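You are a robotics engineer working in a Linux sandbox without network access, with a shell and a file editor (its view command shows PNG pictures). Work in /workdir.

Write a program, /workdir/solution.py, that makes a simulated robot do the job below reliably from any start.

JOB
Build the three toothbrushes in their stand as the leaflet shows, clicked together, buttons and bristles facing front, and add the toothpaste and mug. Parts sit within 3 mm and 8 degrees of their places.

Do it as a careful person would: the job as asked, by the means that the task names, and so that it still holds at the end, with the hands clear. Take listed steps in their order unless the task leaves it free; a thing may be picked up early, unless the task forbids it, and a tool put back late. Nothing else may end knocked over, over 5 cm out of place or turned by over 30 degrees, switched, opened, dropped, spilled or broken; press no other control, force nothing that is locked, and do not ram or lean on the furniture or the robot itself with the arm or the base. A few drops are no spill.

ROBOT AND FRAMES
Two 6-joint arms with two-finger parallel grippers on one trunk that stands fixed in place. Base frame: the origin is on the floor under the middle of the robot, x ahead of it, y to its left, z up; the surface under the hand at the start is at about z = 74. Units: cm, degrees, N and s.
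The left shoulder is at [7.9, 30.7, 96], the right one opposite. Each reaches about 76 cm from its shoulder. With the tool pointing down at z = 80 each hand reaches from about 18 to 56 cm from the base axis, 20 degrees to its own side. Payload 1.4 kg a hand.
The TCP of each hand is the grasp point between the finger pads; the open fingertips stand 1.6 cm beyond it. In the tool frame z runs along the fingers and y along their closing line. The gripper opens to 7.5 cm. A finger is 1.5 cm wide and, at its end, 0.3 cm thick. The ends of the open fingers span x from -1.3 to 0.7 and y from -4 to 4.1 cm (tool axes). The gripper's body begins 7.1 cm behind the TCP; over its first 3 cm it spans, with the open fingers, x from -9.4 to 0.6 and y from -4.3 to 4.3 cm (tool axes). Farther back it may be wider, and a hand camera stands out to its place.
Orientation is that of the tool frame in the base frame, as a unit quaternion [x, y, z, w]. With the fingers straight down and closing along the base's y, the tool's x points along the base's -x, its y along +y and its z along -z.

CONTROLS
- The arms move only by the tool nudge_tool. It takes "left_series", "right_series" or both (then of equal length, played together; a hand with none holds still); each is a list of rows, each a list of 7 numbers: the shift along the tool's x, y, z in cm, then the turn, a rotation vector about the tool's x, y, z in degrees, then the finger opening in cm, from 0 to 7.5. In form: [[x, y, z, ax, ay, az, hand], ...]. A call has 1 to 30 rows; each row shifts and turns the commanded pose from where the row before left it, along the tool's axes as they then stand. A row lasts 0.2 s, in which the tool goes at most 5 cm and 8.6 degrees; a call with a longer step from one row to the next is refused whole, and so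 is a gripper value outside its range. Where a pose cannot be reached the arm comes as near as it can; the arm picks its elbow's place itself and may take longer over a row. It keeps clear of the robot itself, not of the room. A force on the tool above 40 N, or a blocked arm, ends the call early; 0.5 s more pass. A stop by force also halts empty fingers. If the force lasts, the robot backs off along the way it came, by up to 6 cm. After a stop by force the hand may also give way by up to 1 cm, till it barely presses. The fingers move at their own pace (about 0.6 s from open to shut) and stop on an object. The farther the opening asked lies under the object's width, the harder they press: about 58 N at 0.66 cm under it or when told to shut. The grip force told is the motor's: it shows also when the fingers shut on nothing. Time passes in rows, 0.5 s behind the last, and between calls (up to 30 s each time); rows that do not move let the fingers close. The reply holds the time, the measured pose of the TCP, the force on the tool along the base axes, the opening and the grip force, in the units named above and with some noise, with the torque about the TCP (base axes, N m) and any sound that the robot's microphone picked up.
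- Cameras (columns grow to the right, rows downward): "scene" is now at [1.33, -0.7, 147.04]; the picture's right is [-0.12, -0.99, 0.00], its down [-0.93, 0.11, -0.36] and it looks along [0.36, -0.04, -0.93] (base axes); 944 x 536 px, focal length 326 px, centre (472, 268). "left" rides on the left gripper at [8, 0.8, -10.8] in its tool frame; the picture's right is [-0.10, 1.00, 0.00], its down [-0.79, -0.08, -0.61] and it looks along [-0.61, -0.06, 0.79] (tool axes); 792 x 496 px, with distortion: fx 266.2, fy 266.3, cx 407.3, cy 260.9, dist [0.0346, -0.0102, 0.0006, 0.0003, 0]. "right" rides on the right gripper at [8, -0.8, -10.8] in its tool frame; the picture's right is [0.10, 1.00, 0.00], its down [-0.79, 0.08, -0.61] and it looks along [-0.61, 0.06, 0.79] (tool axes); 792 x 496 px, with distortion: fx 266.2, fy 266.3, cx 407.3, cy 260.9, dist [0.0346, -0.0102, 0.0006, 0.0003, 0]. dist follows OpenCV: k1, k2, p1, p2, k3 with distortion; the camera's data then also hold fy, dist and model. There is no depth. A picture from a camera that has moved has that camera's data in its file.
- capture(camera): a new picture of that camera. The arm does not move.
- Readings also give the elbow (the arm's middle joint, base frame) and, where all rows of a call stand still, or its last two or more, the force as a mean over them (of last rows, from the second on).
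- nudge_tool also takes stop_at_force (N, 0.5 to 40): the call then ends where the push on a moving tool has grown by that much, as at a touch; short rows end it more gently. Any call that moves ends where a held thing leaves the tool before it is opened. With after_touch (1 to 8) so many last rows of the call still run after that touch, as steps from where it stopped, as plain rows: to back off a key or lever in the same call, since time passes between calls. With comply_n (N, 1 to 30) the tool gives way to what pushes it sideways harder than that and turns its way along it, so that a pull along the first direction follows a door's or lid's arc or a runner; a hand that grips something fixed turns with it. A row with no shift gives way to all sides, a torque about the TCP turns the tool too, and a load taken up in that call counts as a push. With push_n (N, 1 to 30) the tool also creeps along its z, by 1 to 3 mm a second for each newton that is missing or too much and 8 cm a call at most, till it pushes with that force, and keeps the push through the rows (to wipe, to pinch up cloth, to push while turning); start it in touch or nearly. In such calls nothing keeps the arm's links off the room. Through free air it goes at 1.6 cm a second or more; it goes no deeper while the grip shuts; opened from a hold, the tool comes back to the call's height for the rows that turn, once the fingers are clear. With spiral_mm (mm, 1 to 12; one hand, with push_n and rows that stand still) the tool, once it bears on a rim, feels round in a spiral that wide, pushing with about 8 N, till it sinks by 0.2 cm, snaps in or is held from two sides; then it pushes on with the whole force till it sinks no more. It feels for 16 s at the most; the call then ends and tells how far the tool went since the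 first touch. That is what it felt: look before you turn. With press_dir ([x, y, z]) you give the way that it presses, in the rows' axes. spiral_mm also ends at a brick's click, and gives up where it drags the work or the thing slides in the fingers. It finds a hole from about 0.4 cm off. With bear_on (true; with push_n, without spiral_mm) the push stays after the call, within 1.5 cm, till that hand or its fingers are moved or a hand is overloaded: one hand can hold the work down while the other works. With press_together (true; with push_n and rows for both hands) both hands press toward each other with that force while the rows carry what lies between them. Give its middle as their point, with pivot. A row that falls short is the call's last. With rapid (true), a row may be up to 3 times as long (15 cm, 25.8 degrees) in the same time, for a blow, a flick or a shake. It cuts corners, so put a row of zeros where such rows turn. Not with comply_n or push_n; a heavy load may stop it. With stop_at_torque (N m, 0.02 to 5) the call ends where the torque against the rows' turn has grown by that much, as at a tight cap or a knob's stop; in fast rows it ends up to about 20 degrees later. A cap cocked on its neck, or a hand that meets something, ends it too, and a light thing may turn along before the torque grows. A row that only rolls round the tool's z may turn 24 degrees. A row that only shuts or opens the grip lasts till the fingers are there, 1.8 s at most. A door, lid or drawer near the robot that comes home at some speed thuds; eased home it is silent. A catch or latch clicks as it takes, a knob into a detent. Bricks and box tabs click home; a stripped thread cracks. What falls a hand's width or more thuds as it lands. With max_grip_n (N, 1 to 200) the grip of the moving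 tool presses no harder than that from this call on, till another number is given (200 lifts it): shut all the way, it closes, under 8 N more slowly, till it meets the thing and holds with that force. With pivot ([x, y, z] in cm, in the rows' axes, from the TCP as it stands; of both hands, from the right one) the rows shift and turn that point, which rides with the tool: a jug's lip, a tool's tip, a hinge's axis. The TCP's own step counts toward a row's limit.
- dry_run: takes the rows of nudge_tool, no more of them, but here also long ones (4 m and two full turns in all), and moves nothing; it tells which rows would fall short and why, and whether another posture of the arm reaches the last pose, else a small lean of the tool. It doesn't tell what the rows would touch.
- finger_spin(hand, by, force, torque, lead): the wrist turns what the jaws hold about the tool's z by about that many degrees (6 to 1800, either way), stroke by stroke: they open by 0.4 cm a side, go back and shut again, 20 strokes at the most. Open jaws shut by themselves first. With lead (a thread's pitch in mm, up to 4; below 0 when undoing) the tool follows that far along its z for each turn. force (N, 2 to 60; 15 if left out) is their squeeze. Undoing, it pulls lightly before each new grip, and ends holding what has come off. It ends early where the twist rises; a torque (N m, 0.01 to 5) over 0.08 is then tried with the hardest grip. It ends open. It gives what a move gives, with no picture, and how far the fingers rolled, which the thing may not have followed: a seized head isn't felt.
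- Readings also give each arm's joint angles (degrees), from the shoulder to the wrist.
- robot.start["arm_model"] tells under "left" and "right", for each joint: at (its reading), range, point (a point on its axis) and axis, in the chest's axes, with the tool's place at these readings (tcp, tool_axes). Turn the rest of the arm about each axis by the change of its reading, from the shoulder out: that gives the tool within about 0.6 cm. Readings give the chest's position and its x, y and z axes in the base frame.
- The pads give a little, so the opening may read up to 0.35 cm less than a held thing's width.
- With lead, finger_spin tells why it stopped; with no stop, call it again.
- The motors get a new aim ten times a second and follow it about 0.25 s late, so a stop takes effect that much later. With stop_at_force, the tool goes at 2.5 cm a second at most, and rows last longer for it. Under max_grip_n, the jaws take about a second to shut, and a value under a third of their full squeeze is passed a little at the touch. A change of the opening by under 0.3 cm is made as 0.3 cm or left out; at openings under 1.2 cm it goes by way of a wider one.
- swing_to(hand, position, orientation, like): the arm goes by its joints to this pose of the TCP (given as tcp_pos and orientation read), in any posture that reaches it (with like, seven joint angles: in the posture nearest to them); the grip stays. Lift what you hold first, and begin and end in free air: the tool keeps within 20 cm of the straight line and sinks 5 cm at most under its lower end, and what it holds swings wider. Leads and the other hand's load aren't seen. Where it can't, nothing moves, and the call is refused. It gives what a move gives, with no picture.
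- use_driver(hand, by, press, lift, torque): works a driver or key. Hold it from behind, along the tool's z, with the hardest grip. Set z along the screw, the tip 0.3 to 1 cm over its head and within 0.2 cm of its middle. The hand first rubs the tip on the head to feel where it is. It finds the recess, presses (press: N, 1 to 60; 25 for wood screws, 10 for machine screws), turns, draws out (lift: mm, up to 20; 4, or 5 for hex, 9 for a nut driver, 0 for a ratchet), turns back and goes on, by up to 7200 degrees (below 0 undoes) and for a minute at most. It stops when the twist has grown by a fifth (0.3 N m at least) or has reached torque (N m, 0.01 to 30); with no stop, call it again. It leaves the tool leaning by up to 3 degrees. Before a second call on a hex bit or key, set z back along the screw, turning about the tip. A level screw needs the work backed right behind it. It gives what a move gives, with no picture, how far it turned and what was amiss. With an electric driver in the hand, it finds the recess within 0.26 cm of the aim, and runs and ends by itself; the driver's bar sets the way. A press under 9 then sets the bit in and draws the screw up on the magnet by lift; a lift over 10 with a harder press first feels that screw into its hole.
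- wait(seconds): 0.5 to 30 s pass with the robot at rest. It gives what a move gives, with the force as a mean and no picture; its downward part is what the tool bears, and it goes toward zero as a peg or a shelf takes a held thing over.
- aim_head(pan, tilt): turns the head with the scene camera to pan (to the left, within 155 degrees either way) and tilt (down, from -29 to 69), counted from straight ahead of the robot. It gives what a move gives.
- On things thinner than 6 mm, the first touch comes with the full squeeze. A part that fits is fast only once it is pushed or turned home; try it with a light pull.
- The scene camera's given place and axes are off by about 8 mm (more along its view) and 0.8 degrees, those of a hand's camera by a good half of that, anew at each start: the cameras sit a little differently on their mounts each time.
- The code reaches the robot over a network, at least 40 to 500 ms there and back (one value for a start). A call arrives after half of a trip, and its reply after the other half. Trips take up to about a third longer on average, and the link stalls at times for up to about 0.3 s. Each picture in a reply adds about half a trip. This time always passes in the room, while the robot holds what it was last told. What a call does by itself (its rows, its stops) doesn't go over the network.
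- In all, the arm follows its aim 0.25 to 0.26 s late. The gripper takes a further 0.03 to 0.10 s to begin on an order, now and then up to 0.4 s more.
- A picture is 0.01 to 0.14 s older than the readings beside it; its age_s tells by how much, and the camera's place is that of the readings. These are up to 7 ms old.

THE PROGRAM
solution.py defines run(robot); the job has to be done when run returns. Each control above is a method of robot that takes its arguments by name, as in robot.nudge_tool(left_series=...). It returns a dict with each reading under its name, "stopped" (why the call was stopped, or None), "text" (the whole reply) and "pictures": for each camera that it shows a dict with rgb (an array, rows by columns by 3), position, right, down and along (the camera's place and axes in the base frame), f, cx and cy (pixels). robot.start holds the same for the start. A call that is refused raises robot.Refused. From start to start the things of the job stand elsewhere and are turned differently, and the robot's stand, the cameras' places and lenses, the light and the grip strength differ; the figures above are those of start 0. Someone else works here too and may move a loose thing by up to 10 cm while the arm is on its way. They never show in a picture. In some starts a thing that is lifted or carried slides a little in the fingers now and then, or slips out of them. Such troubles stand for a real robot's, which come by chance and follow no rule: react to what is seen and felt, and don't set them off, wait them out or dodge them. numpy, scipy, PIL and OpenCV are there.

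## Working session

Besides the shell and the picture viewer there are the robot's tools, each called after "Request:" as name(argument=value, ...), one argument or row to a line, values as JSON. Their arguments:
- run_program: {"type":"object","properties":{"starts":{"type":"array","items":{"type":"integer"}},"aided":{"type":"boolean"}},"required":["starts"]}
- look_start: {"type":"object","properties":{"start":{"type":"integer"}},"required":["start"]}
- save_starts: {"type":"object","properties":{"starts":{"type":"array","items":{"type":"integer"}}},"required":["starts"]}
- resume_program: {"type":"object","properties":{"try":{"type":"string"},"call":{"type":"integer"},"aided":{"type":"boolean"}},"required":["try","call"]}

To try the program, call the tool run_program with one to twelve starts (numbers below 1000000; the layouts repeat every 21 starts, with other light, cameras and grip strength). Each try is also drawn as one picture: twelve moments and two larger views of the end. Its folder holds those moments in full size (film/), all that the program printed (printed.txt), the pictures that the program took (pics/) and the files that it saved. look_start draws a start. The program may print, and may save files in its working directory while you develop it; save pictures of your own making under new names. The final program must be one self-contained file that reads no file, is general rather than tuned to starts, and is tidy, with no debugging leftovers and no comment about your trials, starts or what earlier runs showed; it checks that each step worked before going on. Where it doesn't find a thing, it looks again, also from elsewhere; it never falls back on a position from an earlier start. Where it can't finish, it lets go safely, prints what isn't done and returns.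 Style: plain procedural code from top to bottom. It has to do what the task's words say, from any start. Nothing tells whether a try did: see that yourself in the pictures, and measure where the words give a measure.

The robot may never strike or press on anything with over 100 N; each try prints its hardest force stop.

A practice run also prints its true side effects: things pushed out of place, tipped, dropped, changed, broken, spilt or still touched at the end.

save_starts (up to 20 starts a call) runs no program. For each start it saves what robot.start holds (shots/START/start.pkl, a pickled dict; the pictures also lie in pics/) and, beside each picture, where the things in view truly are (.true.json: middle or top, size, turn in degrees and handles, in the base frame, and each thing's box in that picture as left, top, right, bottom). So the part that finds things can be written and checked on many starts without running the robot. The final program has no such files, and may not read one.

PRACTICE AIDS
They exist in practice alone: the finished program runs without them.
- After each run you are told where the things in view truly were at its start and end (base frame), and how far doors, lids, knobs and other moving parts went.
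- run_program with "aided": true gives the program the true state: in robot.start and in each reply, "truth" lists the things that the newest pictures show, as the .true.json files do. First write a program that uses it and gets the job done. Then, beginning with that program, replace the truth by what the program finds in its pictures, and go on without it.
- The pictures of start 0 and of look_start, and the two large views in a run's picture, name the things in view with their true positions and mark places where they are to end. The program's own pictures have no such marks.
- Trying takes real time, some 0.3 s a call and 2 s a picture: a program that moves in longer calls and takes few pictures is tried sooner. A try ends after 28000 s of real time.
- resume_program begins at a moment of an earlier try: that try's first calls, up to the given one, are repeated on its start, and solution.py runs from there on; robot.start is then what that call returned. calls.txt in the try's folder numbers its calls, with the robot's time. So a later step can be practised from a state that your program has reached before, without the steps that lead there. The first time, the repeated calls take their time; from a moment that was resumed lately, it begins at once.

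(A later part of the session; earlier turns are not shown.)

```bash
cd /workdir/dev; cat src/50_scene.py src/60_plan.py src/61_legs.py
```

```text
# ---------------------------------------------------------------- finding things

def new_thing(kind, colour):
    """A thing's state. A rough pose is good enough to keep clear of the part, but not to grip it."""
    shape = stand_shape() if kind == "stand" else part_shape(kind, colour)
    return dict(zip(HANDLING, PARTS.get(kind, ())), kind=kind, colour=colour, shape=shape, pose=None, rough=False,
                yaw_doubt=0.7 if kind in PEG_ROWS else 180, pegged=kind in PEG_ROWS, placed=False,
                last_seen=np.array([45, 0, TABLE]), tries=0, stalls=0, misses=[])


def others(world, *left_out):
    """The things whose place is known, but for some."""
    return [thing for thing in world["things"]
            if thing["pose"] is not None and not any(thing is other for other in left_out)]


def in_the_way(world, view, *left_out):
    """What may hide a thing in a picture, as a list of (pose, shape)."""
    return view["robot"] + [(thing["pose"], thing["shape"]) for thing in others(world, world["board"], *left_out)]


def box_gap(local, x, y, height, radius):
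    beside = np.hypot(np.maximum(abs(local[..., 0]) - x, 0), np.maximum(abs(local[..., 1]) - y, 0)) - radius
    beyond = abs(local[..., 2] - height / 2) - height / 2
    return np.hypot(np.maximum(beside, 0), np.maximum(beyond, 0)) + np.minimum(np.maximum(beside, beyond), 0)


def gap_to(thing, points):
    """How far points are from a thing; below 0 inside it."""
    local = (points - thing["pose"][:3, 3]) @ thing["pose"][:3, :3]
    gaps = box_gap(local, *SIZES[thing["kind"]])
    if thing["kind"] == "board":
        local[..., 0] = abs(abs(local[..., 0]) - PEG_PITCH / 2) - PEG_PITCH / 2
        for kind, row in PEG_ROWS.items():
            gaps = np.minimum(gaps, box_gap(local - [0, row, 0], *PEG_SIZES[kind]))
    return gaps


def middle_of(thing, pose=None):
    return carry(thing["pose"] if pose is None else pose, [[0, 0, SIZES[thing["kind"]][2] / 2]])[0]


def fallen(thing):
    return tilt_of(thing["pose"]) > 12


def base_of(world, thing):
    """The part that a part goes into or onto, or None."""
    return next((other for other in world["parts"]
                 if other["kind"] == GOES_ON.get(thing["kind"]) and other["hole"] == thing["hole"]), None)


def seat_of(world, thing):
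    """The pose in which a part is to end."""
    hole = {"mug": MUG_HOLE, "tube": TUBE_HOLE}.get(thing["kind"]) or BRUSH_HOLES[thing["hole"]]
    return world["stand"]["pose"] @ shift([*hole, thing["home"]])


def at_seat(world, thing):
    """Whether a part stands in or on its seat, whichever way it is turned."""
    offset = (thing["pose"] - seat_of(world, thing))[:3, 3]
    return not fallen(thing) and norm(offset[:2]) < 0.9 and abs(offset[2]) < 1


def floors_at(world, thing, place):
    """The heights over the table on which a part may rest at a place."""
    floors = [0] + [SIZES[kind][2] for kind in SLABS
                    if world[kind]["pose"] is not None and gap_to(world[kind], [*place[:2], TABLE + 0.4]) < 1]
    return floors + [thing["home"]] * int(norm(place[:2] - seat_of(world, thing)[:2, 3]) < 2)


def match_patches(view, patches, height, yaws, known):
    """The pose on the table at which a pattern of (colour, x range, y range, weight) fits best."""
    grid = table_grid((10, 105), (-80, 80), 0.5, height)
    rgb = sample(view["rgb"], project(view, grid))
    for thing in known:
        rgb[gap_to(thing, grid) < 1.5] = view["wood"]
    charts = {colour: likeness(rgb, colour, view["wood"]).astype(np.float32) for colour, *_ in patches}
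    best = (-1, None)
    for yaw in yaws:
        x, y, _ = np.moveaxis(carry(spin(2, -yaw), table_grid((-28, 28.1), (-28, 28.1), 0.5)), -1, 0)
        kernels = dict.fromkeys(charts, 0)
        for colour, xs, ys, weight in patches:
            inside = (x > xs[0]) & (x < xs[1]) & (y > ys[0]) & (y < ys[1])
            kernels[colour] = kernels[colour] + weight * inside / inside.sum()
        score = sum(cv2.filter2D(charts[colour], -1, kernels[colour], borderType=cv2.BORDER_CONSTANT)
                    for colour in charts)
        if score.max() > best[0]:
            best = (score.max(), upright([*grid.reshape(-1, 3)[score.argmax(), :2], TABLE], yaw))
    return best


def find_slab(view, thing, known=()):
    """Finds the stand, the peg board or the cell block by its colour and the wood around it."""
    x, y, height, _ = SIZES[thing["kind"]]
    patches = [(thing["colour"], (-x, x), (-y, y), 0.6), ("wood", (-x, x), (y + 1, y + 3), 0.1),
               ("wood", (-x, x), (-y - 3, -y - 1), 0.1), ("wood", (x + 1, x + 3), (-y, y), 0.1),
               ("wood", (-x - 3, -x - 1), (-y, y), 0.1)]
    score, pose = match_patches(view, patches, TABLE + height, range(0, 180, 4), known)
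    fits = [fit(view, thing["shape"], pose @ spin(2, turn), [1.5, 1.5, 0.02, 0.02, 0.02, 3], 1.5) for turn in (0, 180)]
    best = max(fits, key=lambda result: result["share"])
    return best["pose"] if score > 0.55 else None


def find_leaflet(view, known):
    patches = [("white", (-20, 20), (0, 9), 0.5), ("wood", (-20, 20), (-2.5, 0), 0.3),
               ("wood", (-25, -22), (-1, 3), 0.1), ("wood", (22, 25), (-1, 3), 0.1)]
    score, pose = match_patches(view, patches, TABLE, range(-130, -49, 2), known)
    return pose @ spin(0, -LEAFLET_LEAN) if score > 0.6 else None


def find_table(view):
    """The corners (x, y) of the table's top."""
    grid = table_grid((10, 115), (-100, 100), 0.5)
    pixels = project(view, grid)
    wood = (likeness(sample(view["rgb"], pixels), "wood", view["wood"]) > 0.5) & in_picture(view, pixels)
    wood = cv2.morphologyEx(wood.astype(np.uint8), cv2.MORPH_OPEN, np.ones((7, 7)))
    labels = cv2.connectedComponents(wood)[1]
    middle = labels[(abs(grid[..., 1]) < 45) & (labels > 0)]
    return np.percentile(grid[labels == np.bincount(middle).argmax()][:, :2], [0.5, 99.5], axis=0)


def on_table(world, places, margin):
    """Whether places lie that far inside the table's edge and not behind the leaflet."""
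    places = np.asarray(places)
    inside = ((places[..., :2] > world["table"][0] + margin) & (places[..., :2] < world["table"][1] - margin)).all(-1)
    if world["leaflet"]["pose"] is not None:
        foot = world["leaflet"]["pose"] @ spin(0, LEAFLET_LEAN)
        local = (places - foot[:3, 3]) @ foot[:3, :3]
        inside &= (abs(local[..., 0]) > 21 + margin + 0.25 * local[..., 1]) | (local[..., 1] < -margin)
    return inside


def colour_along(view, pose, heights, colour):
    """How well a colour is seen along a pose's axis."""
    pixels = project(view, carry(pose, np.outer(np.linspace(*heights, 8), [0, 0, 1])))
    return likeness(sample(view["rgb"], pixels[None]), colour, view["wood"]).mean()


def pegs_of(board, kind):
    return board @ shift([[x, PEG_ROWS[kind], BOARD_TOP] for x in (-PEG_PITCH, 0, PEG_PITCH)])


def find_pegged(world, view):
    """Finds which way round the board lies, and which motor unit and which brush head stands on which peg."""
    parts = [thing for thing in world["parts"] if thing["pegged"]]
    options = []
    for board in world["board"]["pose"] @ spin(2, [0, 180]):
        poses, total = [], 0
        for thing in parts:
            pegs, heights = pegs_of(board, thing["kind"]), (5, 8) if thing["kind"] == "motor" else (0.5, 3)
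            scores = [colour_along(view, peg, heights, thing["colour"]) for peg in pegs]
            poses.append(pegs[np.argmax(scores)] if max(scores) > 0.15 else None)
            total += max(scores)
        options.append((total, board, poses))
    _, world["board"]["pose"], poses = max(options, key=lambda option: option[0])
    for thing, pose in zip(parts, poses):
        thing["pose"] = pose


def lying(thing, place, heading):
    """The pose of a thing that lies on its front, its middle over a place and its top toward heading."""
    _, _, length, radius = SIZES[thing["kind"]]
    return upright(place + np.array([0, 0, radius]), heading) @ spin(1, 90) @ spin(2, 90) @ shift([0, 0, -length / 2])


def patches_of(world, view, thing):
    """The middles of the patches of a thing's colour that no known thing accounts for."""
    mask = (likeness(view["rgb"], thing["colour"], view["wood"]) > 0.4).astype(np.uint8)
    for other in others(world, thing):
        for piece in other["shape"]:
            corners = carry(other["pose"], piece["points"])
            if piece["colour"] == thing["colour"] and (carry(inv(view["pose"]), corners)[:, 2] > 1).all():
                hull = cv2.convexHull(project(view, corners).round().astype(np.int32))
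                cv2.fillConvexPoly(mask, hull, 0)
                cv2.polylines(mask, [hull], True, 0, 5)
    _, _, stats, middles = cv2.connectedComponentsWithStats(mask)
    order = [number for number in np.argsort(-stats[:, 4]) if number and stats[number, 4] >= 8]
    return [middles[number] for number in order if on_table(world, point_at(view, middles[number], TABLE + 5), -2)][:6]


def guess_poses(world, view, thing):
    """The poses, upright or on its side, that a part may have where a picture shows its colour; the best first."""
    blockers, guesses = in_the_way(world, view, thing), []
    _, _, length, radius = SIZES[thing["kind"]]
    middle = np.mean([piece["middle"][2] for piece in thing["shape"] if piece["colour"] == thing["colour"]])
    yaws = np.arange(0, TURN_PERIOD.get(thing["kind"], 1), 30)
    for pixel in patches_of(world, view, thing):
        for floor in {0, thing["home"], *(SIZES[kind][2] for kind in SLABS)}:
            foot, side = (point_at(view, pixel, TABLE + floor + height) - [0, 0, height] for height in (middle, radius))
            poses = list(upright(foot, yaws)) * (floor in floors_at(world, thing, foot))
            if floor in floors_at(world, thing, side):
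                poses += list(lying(thing, side, np.arange(0, 360, 20)) @ shift([0, 0, length / 2 - middle]))
            reach = int(1.5 * view["focal"][0] / norm(side - view["pose"][:3, 3])) + 1
            for pose in poses:
                line = outline(view, thing["shape"], pose, blockers, 1.5)
                if len(line["points"]) >= 8 and on_table(world, middle_of(thing, pose), -1.5):
                    score = sweep(view, line, reach, 1 + reach // 8, 1 + reach / 12)[1]
                    guesses.append((score * min(1, len(line["points"]) / 25) ** 0.5 + 0.08 * (tilt_of(pose) < 1), pose))
    return [pose for score, pose in sorted(guesses, key=lambda guess: -guess[0]) if score > 0.3]


def find_loose(world, view, thing):
    """Looks for a part all over a picture. Returns its pose or None."""
    for pose in guess_poses(world, view, thing)[:1]:
        return fit(view, thing["shape"], pose, [1.5, 1.5, 0.02, 0.02, 0.02, 10], 1.5, in_the_way(world, view, thing),
                   shift(middle_of(thing, pose)))["pose"]
    return None


def arm_shape(arm):
    """A generous hull of an arm, as a blocker of the head's view."""
    elbow, knuckle, wrist, _ = base_error(arm, arm["model"]) @ links(arm["hand"], arm["joints"] + arm["model"][:6])
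    cube, tool = box(*[(-5, 5)] * 3), tool_at(arm)
    spots = [ARM_BASE[arm["hand"]], elbow[:3, 3], knuckle[:3, 3], wrist[:3, 3], carry(tool, [[-4.4, 0, -10]])[0]]
    hulls = [np.r_[start + cube, end + cube] for start, end in zip(spots, spots[1:])]
    hulls.append(carry(tool, np.r_[box((-2, 2), (-5, 5), (2.5,)), box((-10, 12), (-6, 6), (-14, -7))]))
    return np.eye(4), [solid(points, None, False) for points in hulls]


def scene_view(world):
    picture = world["robot"].capture(camera="scene")["pictures"]["scene"]
    view = make_view(picture, world["scene_error"] @ camera_pose(picture))
    return dict(view, wood=wood_colour(view), robot=[arm_shape(arm) for arm in world["arms"]])


def first_survey(world, view):
    """Finds the table and everything on it. Returns whether the stand is there."""
    stand = world["stand"]
    stand["pose"] = find_slab(view, stand)
    if stand["pose"] is None:
        return False
    seen = fit(view, stand["shape"], stand["pose"], [1, 1, 1, 0.5, 0.5, 1], 0.5)["pose"]
    stand["pose"] = upright([*seen[:2, 3], TABLE], yaw_of(seen))
    world["scene_error"] = stand["pose"] @ inv(seen)
    view["pose"] = world["scene_error"] @ view["pose"]
    world["table"] = find_table(view)
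    world["leaflet"]["pose"] = find_leaflet(view, [stand])
    for name in ("board", "block"):
        world[name]["pose"] = find_slab(view, world[name], [stand])
    if world["board"]["pose"] is not None:
        find_pegged(world, view)
    for thing in world["parts"][::-1]:
        if thing["pose"] is None:
            thing.update(pose=find_loose(world, view, thing), pegged=False, yaw_doubt=180)
            thing["rough"] = thing["pose"] is None or fallen(thing) or thing["pose"][2, 3] > TABLE + 0.4
    return True


def new_world(robot):
    parts = [new_thing(kind, "green" if kind == "battery" else colour) | dict(hole=colour)
             for kind in ("sleeve", "battery", "motor", "head") for colour in BRUSH_HOLES]
    parts += [new_thing("mug", "yellow"), new_thing("tube", "blue")]
    fixed = dict(stand=new_thing("stand", "white"), board=new_thing("board", "grey"),
                 block=new_thing("block", "grey"), leaflet=new_thing("leaflet", "white"))
    return dict(fixed, robot=robot, arms=[new_arm(robot, hand) for hand in SIDE], parts=parts,
                things=[*fixed.values(), *parts], scene_error=np.eye(4))
# ---------------------------------------------------------------- planning

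def hand_balls(opening):
    """Balls (x, y, z, radius) that fill the hand and its camera, in the tool frame."""
    balls = []
    for z, back, thickness, count in ((1.3, -1.0, 0.6, 2), (0.4, -1.7, 0.6, 3), (-0.6, -2.5, 0.7, 3),
                                      (-1.8, -3.8, 1.2, 4), (-3.2, -5.2, 2.0, 4), (-4.7, -6.8, 2.5, 4),
                                      (-6.3, -8.5, 2.7, 5)):
        for share in np.linspace(0, 1, count):
            radius = max(thickness * (1 - 0.45 * share) / 2, 0.3)
            x = (0.55 - radius) * (1 - share) + (back + radius) * share
            balls += [(x, side * (opening / 2 + radius), z, radius) for side in (1, -1)]
    balls += [(x, y, -8.8, 1.9) for x in (-7.8, -5.5, -3.3, -1.0) for y in (-3.1, -1, 1, 3.1)]
    balls += [(-4.4, 0, z, 3.4) for z in (-12.5, -16, -19.5)]
    return np.array(balls + [(8, 0, -10.9, 2.3), (5.5, 0, -12, 1.6), (3, 0, -12.8, 1.5), (0.5, 0, -13, 1.5)])


def load_balls(arm):
    thing, held = arm["load"]
    x, y, length, radius = SIZES[thing["kind"]]
    radius += max(x, y)
    heights = np.linspace(radius * 0.6, length - radius * 0.6, 7)
    return np.c_[carry(held, np.outer(heights, [0, 0, 1])), np.full(7, radius)]


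def clearance(arm, joints, balls, things):
    """For each set of joint readings, how far each ball and the arm stay from the table, the robot and the things."""
    elbow, knuckle, wrist, tool = base_error(arm, arm["model"]) @ links(arm["hand"], joints + arm["model"][:6])
    limbs = [knuckle + share * (elbow - knuckle) for share in (0, 0.2, 0.4)] + [(knuckle + wrist) / 2]
    points = np.concatenate([carry(tool @ motion(arm["model"][12:]), balls[:, :3]),
                             np.stack(limbs, 1)[..., :3, 3]], axis=1)
    gaps = np.minimum(points[..., 2] - TABLE, norm(points[..., :2], axis=-1) - TRUNK_RADIUS)
    for thing in things:
        gaps = np.minimum(gaps, gap_to(thing, points))
    chest = norm(wrist[:, :3, 3] - np.clip(wrist[:, :3, 3], [6, -30, 92], [6, 30, 92]), axis=1) - CHEST_ROOM
    return np.c_[gaps - np.r_[balls[:, 3], [4.5] * 4], chest]


def raised(joints, degrees):
    """The arm swung up from the shoulder, the hand keeping its pitch as far as it can."""
    return np.clip(joints + degrees * np.array([0, -1, 0, 1, 0, 0]), JOINT_RANGE[0] + 2, JOINT_RANGE[1] - 2)


def route(world, arm, goal, opening):
    """The corners of the lowest way to a set of joint readings that keeps clear of everything."""
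    balls = hand_balls(max(opening, arm["width"]))
    things = others(world)
    if arm["load"]:
        balls, things = np.r_[balls, load_balls(arm)], others(world, arm["load"][0])
    lifts = (0, 4, 8, 13, 19, 26, 34, 44)
    best = (-np.inf, None)
    for first, last in sorted(((a, b) for a in lifts for b in lifts), key=sum):
        corners = [raised(arm["joints"], first), raised(goal, last), goal]
        path = np.r_[[arm["joints"]], fill_in(arm["hand"], [arm["joints"], *corners], 1.5)]
        gaps = clearance(arm, path, balls, things).min(1)
        places = links(arm["hand"], path)[3][:, :3, 3]
        wanted = np.minimum(gaps[0] + 0.3 * norm(places[:, :2] - places[0, :2], axis=1),
                            gaps[-1] + 0.3 * norm(places[:, :2] - places[-1, :2], axis=1))
        spare = (gaps - np.minimum(wanted, 3.0)).min()
        if spare > -0.4:
            return corners
        if spare > best[0]:
            best = (spare, corners)
    return best[1]
def standing_grips(thing):
    """The ways to hold a standing part, in its own frame.

    Each has the tool's pose, a pose clear of the part to come from, the part's width between the
    fingers, an opening and a cost. A flat hand holds with its very tips, and a brush head higher
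    up, to keep off the table. The tube is better held by its faces than by its edges.
    """
    _, _, height, radius = SIZES[thing["kind"]]
    turns = {"tube": (0, 180, 90, -90), "head": (-90, 90)}.get(thing["kind"], range(-180, 180, 15))
    turn, pitch = np.reshape(np.meshgrid(turns, PITCHES), (2, -1))
    level = thing["grip"] + (thing["kind"] == "head") * 1.6 * ramp(pitch, 54, 62)
    tool = hand_pose(np.outer(level, [0, 0, 1]), turn, pitch) @ shift(np.outer(ramp(pitch, 44, 54), [0, 0, -0.9]))
    clear = np.where(pitch[:, None, None] < 50, lifted(tool, height - thing["grip"] + 2.8),
                     lifted(tool, 1.5) @ shift([0, 0, -radius - 3.5]))
    by_edges = (thing["kind"] == "tube") & (abs(turn) == 90)
    return dict(tool=tool, clear=clear, width=thing["width"] + 2.9 * by_edges,
                opening=np.minimum(thing["width"] + 1.8 + 3.3 * by_edges, 7.3), cost=2.0 * by_edges)


def underside(thing):
    """The direction in a fallen part's own frame, as a turn about its axis, that points down."""
    return np.degrees(np.arctan2(-thing["pose"][2, 1], -thing["pose"][2, 0]))


def fallen_grips(thing):
    """The ways to hold a part that lies on its side, with the fingertips just over what it lies on.

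    The low pitches are the ones that can stand it up. A short part may also be held by its ends.
    """
    _, _, length, radius = SIZES[thing["kind"]]
    choices = [(level, pitch, roll, spare) for level in FALLEN_GRIPS[thing["kind"]] for pitch in FALLEN_PITCHES
               for roll in (0, 180) for spare in (1, 2)]
    choices += [(length / 2, 90, roll, 1.6) for roll in (90, -90) if length < 5.5]
    level, pitch, roll, spare = np.transpose(choices)
    tool = hand_pose(np.outer(level, [0, 0, 1]), 0, pitch) @ spin(2, roll)
    tip_depth = 1.6 * tool[:, 0, 2] + np.maximum(0.35 * tool[:, 0, 0], -0.79 * tool[:, 0, 0])
    back = np.clip((tip_depth - radius + 0.25) / tool[:, 0, 2], 0, 1.5)
    tool = spin(2, underside(thing)) @ tool @ shift(np.outer(back, [0, 0, -1]))
    by_ends = abs(roll) == 90
    width = np.where(by_ends, length, 2 * radius - 0.2 * (thing["kind"] == "head"))
    return dict(tool=tool, clear=tool @ shift([0, 0, -radius - 4]), width=width, opening=np.minimum(width + spare, 7.3),
                cost=((level - 0.45 * length) / 3) ** 2 + 0.5 * (2 - spare) + 2.0 * by_ends)


def grip_costs(world, thing, poses, grips, rise, left_out=None):
    """How awkward it is to hold a part at poses and lift it, by (pose, arm, grip); infinite if impossible.

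    What counts: nearness to things and to the joints' ends, a view that another part blocks,
    and likeness to a try that has failed.
    """
    if len(poses) > 100:
        return np.concatenate([grip_costs(world, thing, some, grips, rise) for some in np.array_split(poses, 16)])
    tools, things = poses[:, None] @ grips["tool"], others(world, thing, left_out)
    pitches = np.degrees(np.arcsin(np.clip(-tools[..., 2, 0], -1, 1)))
    targets = (tools + poses[:, None])[..., :3, 3] / 2
    costs = np.full((len(poses), len(world["arms"]), len(grips["tool"])), np.inf)
    for number, arm in enumerate(world["arms"]):
        joints, clear = joints_for(arm, tools), joints_for(arm, poses[:, None] @ grips["clear"])
        room = np.min([joint_room(joints), joint_room(clear), joint_room(joints_for(arm, lifted(tools, rise)))], 0)
        gaps = np.full(room.shape, -1.0)
        for opening in set(grips["opening"]):
            chosen, balls = (room > 3) & (grips["opening"] == opening), hand_balls(opening)
            near = np.minimum(clearance(arm, joints[chosen], balls, things),
                              clearance(arm, clear[chosen], balls, things) - 0.4)
            near[:, np.flatnonzero(balls[:, 2] > 0)] *= 2.5
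            gaps[chosen] = near.min(1)
        rays = np.concatenate([np.linspace((poses[:, None] @ grips[name] @ arm["mount"])[..., :3, 3], targets, 8)[:-1]
                               for name in ("tool", "clear")])
        sight = np.min([gap_to(other, rays).min(0) for other in things if other["kind"] in PARTS], 0, initial=1)
        cost = (3 * np.maximum(1.3 - gaps, 0) ** 2 + 3 * np.maximum(1 - room / 16, 0) ** 2 + 6 * ramp(sight, 1, -1) ** 2
                + ((pitches - 20) / 28) ** 2 + (joints[..., 4] / 70) ** 2 + (joints[..., 5] / 130) ** 2)
        for hand, tool in thing["misses"]:
            unlike = (norm(((tools - tool) * [2, 2, 2, 0.25])[..., :3, :], axis=(-2, -1))) ** 2
            cost += 3 * np.exp(-unlike) * (hand == arm["hand"])
        costs[:, number] = np.where((gaps > 0.1) & arm["ready"], cost, np.inf)
    return costs


def free_spots(world, thing, on_side):
    """Poses in which a part can be set down on the table, well away from everything."""
    _, _, length, radius = SIZES[thing["kind"]]
    places = table_grid((26, 63), (-48, 49), 6.0).reshape(-1, 3)
    gaps = np.min([gap_to(other, places + [0, 0, 0.5]) for other in others(world, thing)], axis=0)
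    places = places[on_table(world, places, 6 + 4 * on_side) & (gaps > 3.5 + (length / 2 if on_side else radius))]
    if on_side:
        return (lying(thing, places[:, None], np.arange(0, 360, 15)) @ spin(2, -90 - underside(thing))).reshape(-1, 4, 4)
    return upright(places[:, None], np.arange(0, 360, 15)).reshape(-1, 4, 4)


def spot_costs(world, thing, spots, grips):
    """The costs of the grips at spots on the table, the nearer spots being better."""
    ways = norm(spots[:, :2, 3] - thing["pose"][:2, 3], axis=1)
    return grip_costs(world, thing, spots, grips, LIFT) + ways[:, None, None] / 60


def take_costs(world, thing, grips):
    base = base_of(world, thing) if at_seat(world, thing) else None
    return grip_costs(world, thing, thing["pose"][None], grips, LIFT, base)[0] + grips["cost"]


def seat_costs(world, thing, grips):
    """The turns that a part may have in its seat, and the costs of the grips there."""
    spins = spin(2, np.arange(0, 360, TURN_PERIOD.get(thing["kind"], 15)))
    goals = lifted(seat_of(world, thing), thing["release"] - thing["home"]) @ spins
    return spins, grip_costs(world, thing, goals, grips, thing["hover"] + 0.8 - thing["release"], base_of(world, thing))


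def cheapest(world, total, grips):
    """The leg with the least of costs given by (goal, arm, grip), or None."""
    if not np.isfinite(total).any():
        return None
    goal, arm, grip = np.unravel_index(total.argmin(), total.shape)
    return dict({name: values[grip] for name, values in grips.items()}, arm=world["arms"][arm], goal=goal, cost=total.min())


def plan_leg(world, thing):
    """The next carry of a part, or None if there is no way.

    A standing part goes to its seat and a fallen one to a spot where it can stand; where no single
    grip does that well, it is first set down somewhere else.
    """
    if fallen(thing):
        grips, goals = fallen_grips(thing), free_spots(world, thing, False)
        put = spot_costs(world, thing, goals, grips)
    else:
        grips = standing_grips(thing)
        goals, put = seat_costs(world, thing, grips)
    take, onward, direct = take_costs(world, thing, grips), put.min(0, initial=np.inf), len(goals)
    if (take + onward).min() > take.min() + onward.min() + RELAY_COST:
        spots = free_spots(world, thing, fallen(thing))
        rest = spot_costs(world, thing, spots, grips)
        for _ in range(2):
            stay = (rest + onward + grips["cost"]).min((1, 2), keepdims=True) + RELAY_COST
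            onward = np.minimum(onward, (rest + stay).min(0, initial=np.inf))
        goals, put = np.r_[goals, spots], np.r_[put, rest + stay]
    leg = cheapest(world, take + put, grips)
    return leg and dict(leg, to_seat=leg["goal"] < direct and not fallen(thing), goal=goals[leg["goal"]])


def best_order(world, parts):
    """The cost and the order in which standing parts are least in each other's way."""
    options = [(np.inf if parts else 0, [])]
    for thing in parts:
        grips = standing_grips(thing)
        take, put = take_costs(world, thing, grips), seat_costs(world, thing, grips)[1]
        cost = min((take + put).min(), take.min() + put.min() + 1.5 * RELAY_COST, 100)
        pose, thing["pose"] = thing["pose"], seat_of(world, thing)
        later, order = best_order(world, [other for other in parts if other is not thing])
        thing["pose"] = pose
        options.append((cost + later, [thing, *order]))
    return min(options, key=lambda option: option[0])
```

```bash
cd /workdir/dev; cat src/70_sight.py src/75_survey.py
```

```text
# ---------------------------------------------------------------- the hands' cameras

def travel(world, arm, goal, opening=None, settle=False):
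    """Moves to a set of joint readings, over whatever is in the way."""
    opening = arm["opening"] if opening is None else opening
    if arm["adrift"]:
        anchor(arm)
    return glide(arm, route(world, arm, goal, opening), 3.0 if arm["load"] else 4.0, opening, settle)


def park(world, arm):
    if abs(arm["joints"] - PARKED[arm["hand"]]).max() > 4:
        travel(world, arm, PARKED[arm["hand"]])


def make_room(world, arm):
    for other in world["arms"]:
        if other is not arm:
            park(world, other)


def look(arm):
    """A picture of a hand's camera, placed by the arm's model."""
    picture = arm["robot"].capture(camera=arm["hand"])["pictures"][arm["hand"]]
    arm["joints"] = solve_joints(arm["hand"], camera_pose(picture) @ inv(arm["told_mount"]))
    view = make_view(picture, tool_at(arm) @ arm["mount"])
    view.update(wood=arm["wood"], tool=tool_at(arm), robot=[(tool_at(arm), hand_shape(arm["width"]))])
    return view


def camera_spread(arm, joints):
    """How unsure the model leaves the camera's pose, along the camera's axes."""
    camera = tool_at(arm, joints) @ arm["mount"]
    rows = slopes(lambda model: step_between(camera, tool_at(arm, joints, model) @ arm["mount"]), arm["model"])[1]
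    return np.sqrt(((rows @ arm["doubt"]) * rows).sum(-1))


def see_stand(world, arm, view):
    """Fits the stand to a hand's picture. Each good fit is kept for the arm's model."""
    stand = world["stand"]
    blockers = in_the_way(world, view, stand, world["block"], world["leaflet"])
    spread = 1.5 * camera_spread(arm, arm["joints"]) + np.repeat([0.3, 0.5], 3)
    search = spread[:2].max() + np.radians(spread[3:5].max()) * norm(stand["pose"][:3, 3] - view["pose"][:3, 3])
    best = dict(share=0)
    for depth, roll in ((0, 0), (0, 1), (0, -1), (1, 0), (-1, 0), (1, 1), (-1, -1), (1, -1), (-1, 1)):
        guess = view["pose"] @ motion(spread * [0, 0, depth, 0, 0, roll]) @ inv(view["pose"]) @ stand["pose"]
        seen = fit(view, stand["shape"], guess, spread, search, blockers, view["pose"])
        best = max(best, seen, key=lambda result: result["share"])
        if best["share"] > 0.72:
            break
    if best["share"] < 0.5 or best["count"] < 40:
        return None
    scatter = inv(best["firm"] + np.diag(0.1 / spread ** 2)) + np.diag(np.repeat([0.06, 0.12], 3) ** 2)
    camera = stand["pose"] @ inv(best["pose"]) @ view["pose"]
    arm["sights"].append((arm["joints"], camera, np.linalg.cholesky(inv(scatter)).T))
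    return best["pose"]


def refit_model(arm):
    """Fits the arm's errors to all the pictures of the stand that its camera has taken."""
    joints, cameras, weights = map(np.array, zip(*arm["sights"]))

    def misses(model):
        steps = step_between(cameras, tool_at(arm, joints, model) @ arm["mount"])
        return np.r_[np.einsum("nij,nj->ni", weights, steps).ravel(), model / MODEL_SPREAD]

    solution = least_squares(misses, arm["model"], loss="soft_l1", f_scale=2)
    arm["model"], arm["doubt"] = solution.x, inv(solution.jac.T @ solution.jac)


def refit_mount(arm, views):
    """Finds where the camera sits on the hand, from the fingers in its pictures."""
    for search in (1.3, 0):
        firm, pull = np.diag([6.0] * 3), 6.0 * (arm["mount"] - arm["told_mount"])[:3, 3]
        for view in views:
            seen = fit(dict(view, pose=arm["mount"]), view["robot"][0][1], np.eye(4), [1] * 3 + [0.001] * 3, search)
            if seen["share"] > 0.7:
                firm, pull = firm + seen["firm"][:3, :3], pull + seen["firm"][:3, :3] @ seen["pose"][:3, 3]
        arm["mount"] = shift(-np.linalg.solve(firm, pull)) @ arm["mount"]


def outlooks(arm, target, points):
    """Joint readings, over the arm's part of the table, at which its camera has the points in view."""
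    side = SIDE[arm["hand"]]
    heading, reach, height, turn, pitch = np.reshape(np.meshgrid(
        range(-60, 21, 16), (26, 34, 42, 50, 58), (88, 94, 100, 106), (-40, -20, 0, 20, 40), (0, 15, 30, 45)), (5, -1))
    angle = np.radians(side * heading)
    places = np.c_[ARM_BASE[arm["hand"]][:2] + reach[:, None] * np.c_[np.cos(angle), np.sin(angle)], height]
    tools = hand_pose(places, np.degrees(np.arctan2(*(target[:2] - places[:, :2]).T[::-1])) + turn, pitch)
    local = carry(inv(tools @ arm["mount"]), points)
    across, down = np.moveaxis(local[..., :2] / np.maximum(local[..., 2:], 0.01), -1, 0)
    in_view = (abs(across) < 1.2) & (down > -0.8) & (down < -0.05 + 0.3 * np.maximum(abs(across) - 0.3, 0))
    joints = joints_for(arm, tools)
    chosen = (joint_room(joints) > 12) & (abs(joints[:, 0]) < 62) & (in_view.mean(1) > 0.75)
    return joints[chosen], norm(local[chosen], axis=-1).mean(1)


def calibrate(world, arm):
    """Looks at the stand from several sides, to learn where this arm's hand and camera truly are."""
    stand, views, woods = world["stand"]["pose"], [], []
    points = carry(stand, box(np.linspace(-16, 16, 5), (-4, 4), (STAND_TOP,)))
    for number in range(12):
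        joints, distances = outlooks(arm, stand[:3, 3], points)
        spread = camera_spread(arm, joints)
        doubt = norm(spread * np.repeat([1, 0.25], 3), axis=1)
        spare = clearance(arm, joints, hand_balls(7.5), others(world)).min(1) - 2.5 - 1.5 * doubt
        worth = np.log(doubt) - distances / (50 if arm["sights"] else 10) + 3 * np.minimum(spare, 0)
        for view in views:
            worth -= np.exp(-(norm(joints - view["joints"], axis=1) / 25) ** 2)
        travel(world, arm, joints[worth.argmax()], (5.5, 2.5)[number % 2])
        view = look(arm)
        woods.append(wood_colour(view))
        view["joints"], view["wood"] = arm["joints"], np.nanmedian(woods, axis=0)
        arm["wood"] = view["wood"]
        views.append(view)
        if see_stand(world, arm, view) is not None:
            refit_model(arm)
        if len(arm["sights"]) >= 7:
            break
    if len(arm["sights"]) >= 4:
        refit_mount(arm, views)
        refit_model(arm)
        arm["ready"] = True
# ---------------------------------------------------------------- keeping track of things

def move_slab(world, slab, pose):
    """Gives the stand, the board or the block a new pose, along with the parts on it."""
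    for thing in world["parts"]:
        if thing["pose"] is not None and dict(stand=thing["placed"], board=thing["pegged"]).get(slab["kind"]):
            thing["pose"] = pose @ inv(slab["pose"]) @ thing["pose"]
    slab["pose"] = pose


def gone(world, view, thing):
    """Whether the head's picture has a thing's place in plain view, and the thing isn't there."""
    whole = outline(view, thing["shape"], thing["pose"], (), 1.5)
    line = outline(view, thing["shape"], thing["pose"], in_the_way(world, view, thing), 1.5)
    if len(line["points"]) < max(8, 0.7 * len(whole["points"])):
        return False
    return sweep(view, line, 4, 1, 1.2)[1] < 0.22


def relocate(world, view, thing):
    """Looks all over a picture for a part that isn't where it was. Returns whether it is found."""
    pose = find_loose(world, view, thing)
    if pose is not None:
        thing.update(pose=pose, rough=True)
    return pose is not None


def survey(world):
    """Checks with the head's camera that everything is still in its place, and looks for what is not."""
    view, held = scene_view(world), [arm["load"][0] for arm in world["arms"] if arm["load"]]
    lost = [thing for thing in others(world, world["leaflet"], *held)
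            if not thing["placed"] and not thing["rough"] and gone(world, view, thing)]
    if not lost:
        return
    for arm in world["arms"]:
        park(world, arm)
    view = scene_view(world)
    for thing in lost:
        if not gone(world, view, thing):
            continue
        if thing["kind"] in PARTS:
            relocate(world, view, thing)
        elif (pose := find_slab(view, thing, others(world, thing, *world["parts"]))) is not None:
            turn = wrap(yaw_of(pose) - yaw_of(thing["pose"]), 180)
            move_slab(world, thing, upright(pose[:3, 3], yaw_of(thing["pose"]) + turn))


def search(world, thing):
    """Looks for a part whose place is unknown: with the head, then with the hands, place by place."""
    for arm in world["arms"]:
        park(world, arm)
    if relocate(world, scene_view(world), thing):
        return True
    places = table_grid((36, 61), (-45, 46), 22.0).reshape(-1, 3)
    for place in sorted(places, key=lambda place: norm(place - thing["last_seen"])):
        view = look_at(world, thing, place, 22, (0, 15, 30, 45), [], (0, 60, -60)[thing["stalls"] % 3])
        if view is not None and relocate(world, view, thing):
            return True
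    return False


def look_at(world, thing, point, distance, pitches, views, heading=None):
    """A hand's picture of a point from a side that the views haven't had, or along a heading; or None."""
    turn, pitch = np.reshape(np.meshgrid(range(-180, 180, 15), pitches), (2, -1))
    tool = hand_pose(np.zeros(3), turn, pitch) @ shift([0, 0, -distance])
    grips = dict(tool=tool, clear=tool, opening=np.full(len(turn), 7.3))
    costs = grip_costs(world, thing, shift([point]), grips, 0)
    for number, arm in enumerate(world["arms"]):
        for view in views:
            unlike = norm(unit((tool @ arm["mount"])[:, :3, 3]) - unit(view["pose"][:3, 3] - point), axis=1)
            costs[0, number] += 6 * np.exp(-(unlike / 0.7) ** 2) + (view["hand"] != arm["hand"])
    if heading is not None:
        costs += (wrap(turn - heading) / 25) ** 2
    leg = cheapest(world, costs, grips)
    if leg is None:
        return None
    make_room(world, leg["arm"])
    travel(world, leg["arm"], joints_for(leg["arm"], shift(point) @ leg["tool"]), leg["opening"])
    return dict(look(leg["arm"]), hand=leg["arm"]["hand"])


def fit_views(world, views, thing, pose):
    """Fits a part to pictures from several sides at once. Returns how well it fits, and its pose."""
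    spread = np.array([1.0, 1.0, 0.8, 8, 8, 8] if tilt_of(pose) > 1 else [1.0, 1.0, 0.8, 3, 3, 0.01])
    prior, camera_doubt = np.diag(spread ** -2), np.diag(np.repeat([0.12, 0.5], 3) ** 2)
    for search in (2.0, 0.7):
        frame, firm, pull = shift(middle_of(thing, pose)), prior, np.zeros(6)
        fits = [fit(view, thing["shape"], pose, spread, search, in_the_way(world, view, thing), frame) for view in views]
        for seen in fits:
            if seen["share"] > 0.35:
                trust = inv(np.eye(6) + seen["firm"] @ camera_doubt)
                firm = firm + trust @ seen["firm"]
                pull = pull + trust @ (seen["firm"] + prior) @ step_between(frame, seen["pose"] @ inv(pose) @ frame)
        pose = frame @ motion(np.linalg.solve(firm, pull)) @ inv(frame) @ pose
    fits = [fit(view, thing["shape"], pose, [0.15, 0.15, 0.15, 1, 1, 1], 0.3, in_the_way(world, view, thing), frame)
            for view in views]
    return np.mean([seen["share"] * shows_colour(view, thing, seen) for view, seen in zip(views, fits)]), pose


def come_to_rest(world, thing, pose):
    """A measured pose, set onto what the part stands or lies on if it is nearly there."""
    on_side, middle = tilt_of(pose) > 12, middle_of(thing, pose)
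    if not on_side:
        pose = upright(middle - [0, 0, SIZES[thing["kind"]][2] / 2], yaw_of(pose))
    gaps = (middle[2] - SIZES[thing["kind"]][3] if on_side else pose[2, 3]) - TABLE - floors_at(world, thing, middle)
    gap = min(gaps, key=abs)
    return lifted(pose, -gap) if abs(gap) < 0.6 and (not on_side or abs(tilt_of(pose) - 90) < 7) else pose


def inspect(world, thing):
    """Looks at a part from two sides to learn just how it stands or lies. Returns whether it is there."""
    views, guesses, before = [], [], thing["pose"]
    for _ in range(2):
        view = look_at(world, thing, middle_of(thing), 6 + SIZES[thing["kind"]][2] / 2, (0, 15, 30, 45, 55), views)
        if view is None:
            break
        views.append(view)
        guesses += [pose for pose in guess_poses(world, view, thing) if norm((pose - before)[:2, 3]) < 18][:5]
    rolls = (0, 90, 180, 270) if thing["kind"] == "head" else (0,)
    fits = [fit_views(world, views, thing, pose @ spin(2, roll)) for pose in guesses for roll in rolls]
    share, pose = max(fits, key=lambda result: result[0], default=(0, None))
    if share < 0.35:
        thing.update(pose=None, last_seen=before[:3, 3], pegged=False)
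        return False
    if thing["pegged"] and norm((pose - before)[:3, 3]) < 1:
        thing.update(pose=before, rough=False)
    else:
        thing.update(pose=come_to_rest(world, thing, pose), rough=False, pegged=False, yaw_doubt=180)
    return True


def see_turn(world, view, thing):
    """Which way a standing part faces, by its button, bristles or crimp in a hand's picture.

    Returns the turn and its doubt, or None.
    """
    blockers, body, mark = in_the_way(world, view, thing), thing["shape"][:-1], thing["shape"][-1:]
    if thing["kind"] == "tube":
        body, mark = mark, body
    pose = fit(view, body, thing["pose"], [0.4, 0.4, 0.12, 0.3, 0.3, 0.01], 1.0, blockers)["pose"]
    best = (0.3, None)
    for turned in pose @ spin(2, np.arange(0, TURN_PERIOD[thing["kind"]], 8)):
        line = outline(view, mark, turned, [*blockers, (pose, body)], 1.5)
        if len(line["points"]) > 20:
            best = max(best, (sweep(view, line, 1)[1], turned), key=lambda option: option[0])
    if best[1] is None:
        return None
    spread = np.array([0.1, 0.1, 0.12, 0.3, 0.3, 8])
    seen = fit(view, thing["shape"], best[1], spread, 0, blockers)
    return (yaw_of(seen["pose"]), 1 + 2 * narrowed(spread, seen)[5]) if seen["share"] > 0.55 else None


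def find_turn(world, thing):
    """Looks at a standing part from one side after another until its turn is known. Returns whether it is."""
    kind, place, views, readings = thing["kind"], thing["pose"][:3, 3], [], []
    while thing["yaw_doubt"] > 3 and len(views) < 6:
        facing = yaw_of(thing["pose"]) + 90 if readings and kind == "motor" else None
        view = look_at(world, thing, place + [0, 0, MARK_HEIGHTS[kind]], 5,
                       (0, 15, 30, 45, 55) if kind == "tube" else (15, 25, 35, 45, 55), views, facing)
        if view is None:
            break
        views.append(view)
        readings += filter(None, [see_turn(world, view, thing)])
        for yaw, _ in readings:
            offsets, doubts = wrap(np.array(readings)[:, 0] - yaw, TURN_PERIOD[kind]), np.array(readings)[:, 1]
            weights = (abs(offsets) < 10) / doubts ** 2
            if weights.sum() ** -0.5 < thing["yaw_doubt"]:
                thing.update(pose=upright(place, yaw + offsets @ weights / weights.sum()), yaw_doubt=weights.sum() ** -0.5)
    return thing["yaw_doubt"] < 6


def see_part(world, view, thing, search):
    """Fits a part that stands or lies near its known pose to a hand's picture. Returns whether it is there."""
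    yaw = 3 if fallen(thing) else min(thing["yaw_doubt"], 10) if thing["kind"] in TURN_PERIOD else 0.01
    spread, frame = np.array([search / 3, search / 3, 0.12, 0.3, 0.3, yaw]), shift(middle_of(thing))
    seen = max((fit(view, thing["shape"], thing["pose"], spread, reach, in_the_way(world, view, thing), frame)
                for reach in (0, search)), key=lambda result: result["share"])
    if seen["share"] < 0.55 or not shows_colour(view, thing, seen):
        return False
    thing.update(pose=seen["pose"], yaw_doubt=min(thing["yaw_doubt"], 1 + 2 * narrowed(spread, seen)[5]))
    return True


def shows_colour(view, thing, seen):
    """Whether a part's colour lines the outline that was fitted for it, or fills it."""
    own = seen["line"]["colours"] == thing["colour"] if seen["count"] else []
    if not any(own):
        return False
    pixels, normals = seen["line"]["pixels"][own], seen["line"]["normals"][own]
    rings = np.linspace(pixels - 3 * normals, pixels.mean(0), 5)[:-1]
    return likeness(sample(view["rgb"], rings), thing["colour"], view["wood"]).mean(1).max() > 0.3


def see_board(world, view):
    """Sharpens the board's pose, and with it the turn that its parts share."""
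    board = world["board"]
    seen = fit(view, board["shape"], board["pose"], [0.7, 0.7, 0.2, 0.3, 0.3, 2], 1.5, in_the_way(world, view))
    if seen["share"] > 0.5 and seen["count"] > 50:
        board["pose"] = upright([*seen["pose"][:2, 3], TABLE], yaw_of(seen["pose"]))
        for thing in world["parts"]:
            if thing["pegged"] and thing["pose"] is not None:
                thing["pose"] = min(pegs_of(board["pose"], thing["kind"]), key=lambda peg: norm((peg - thing["pose"])[:3, 3]))
```

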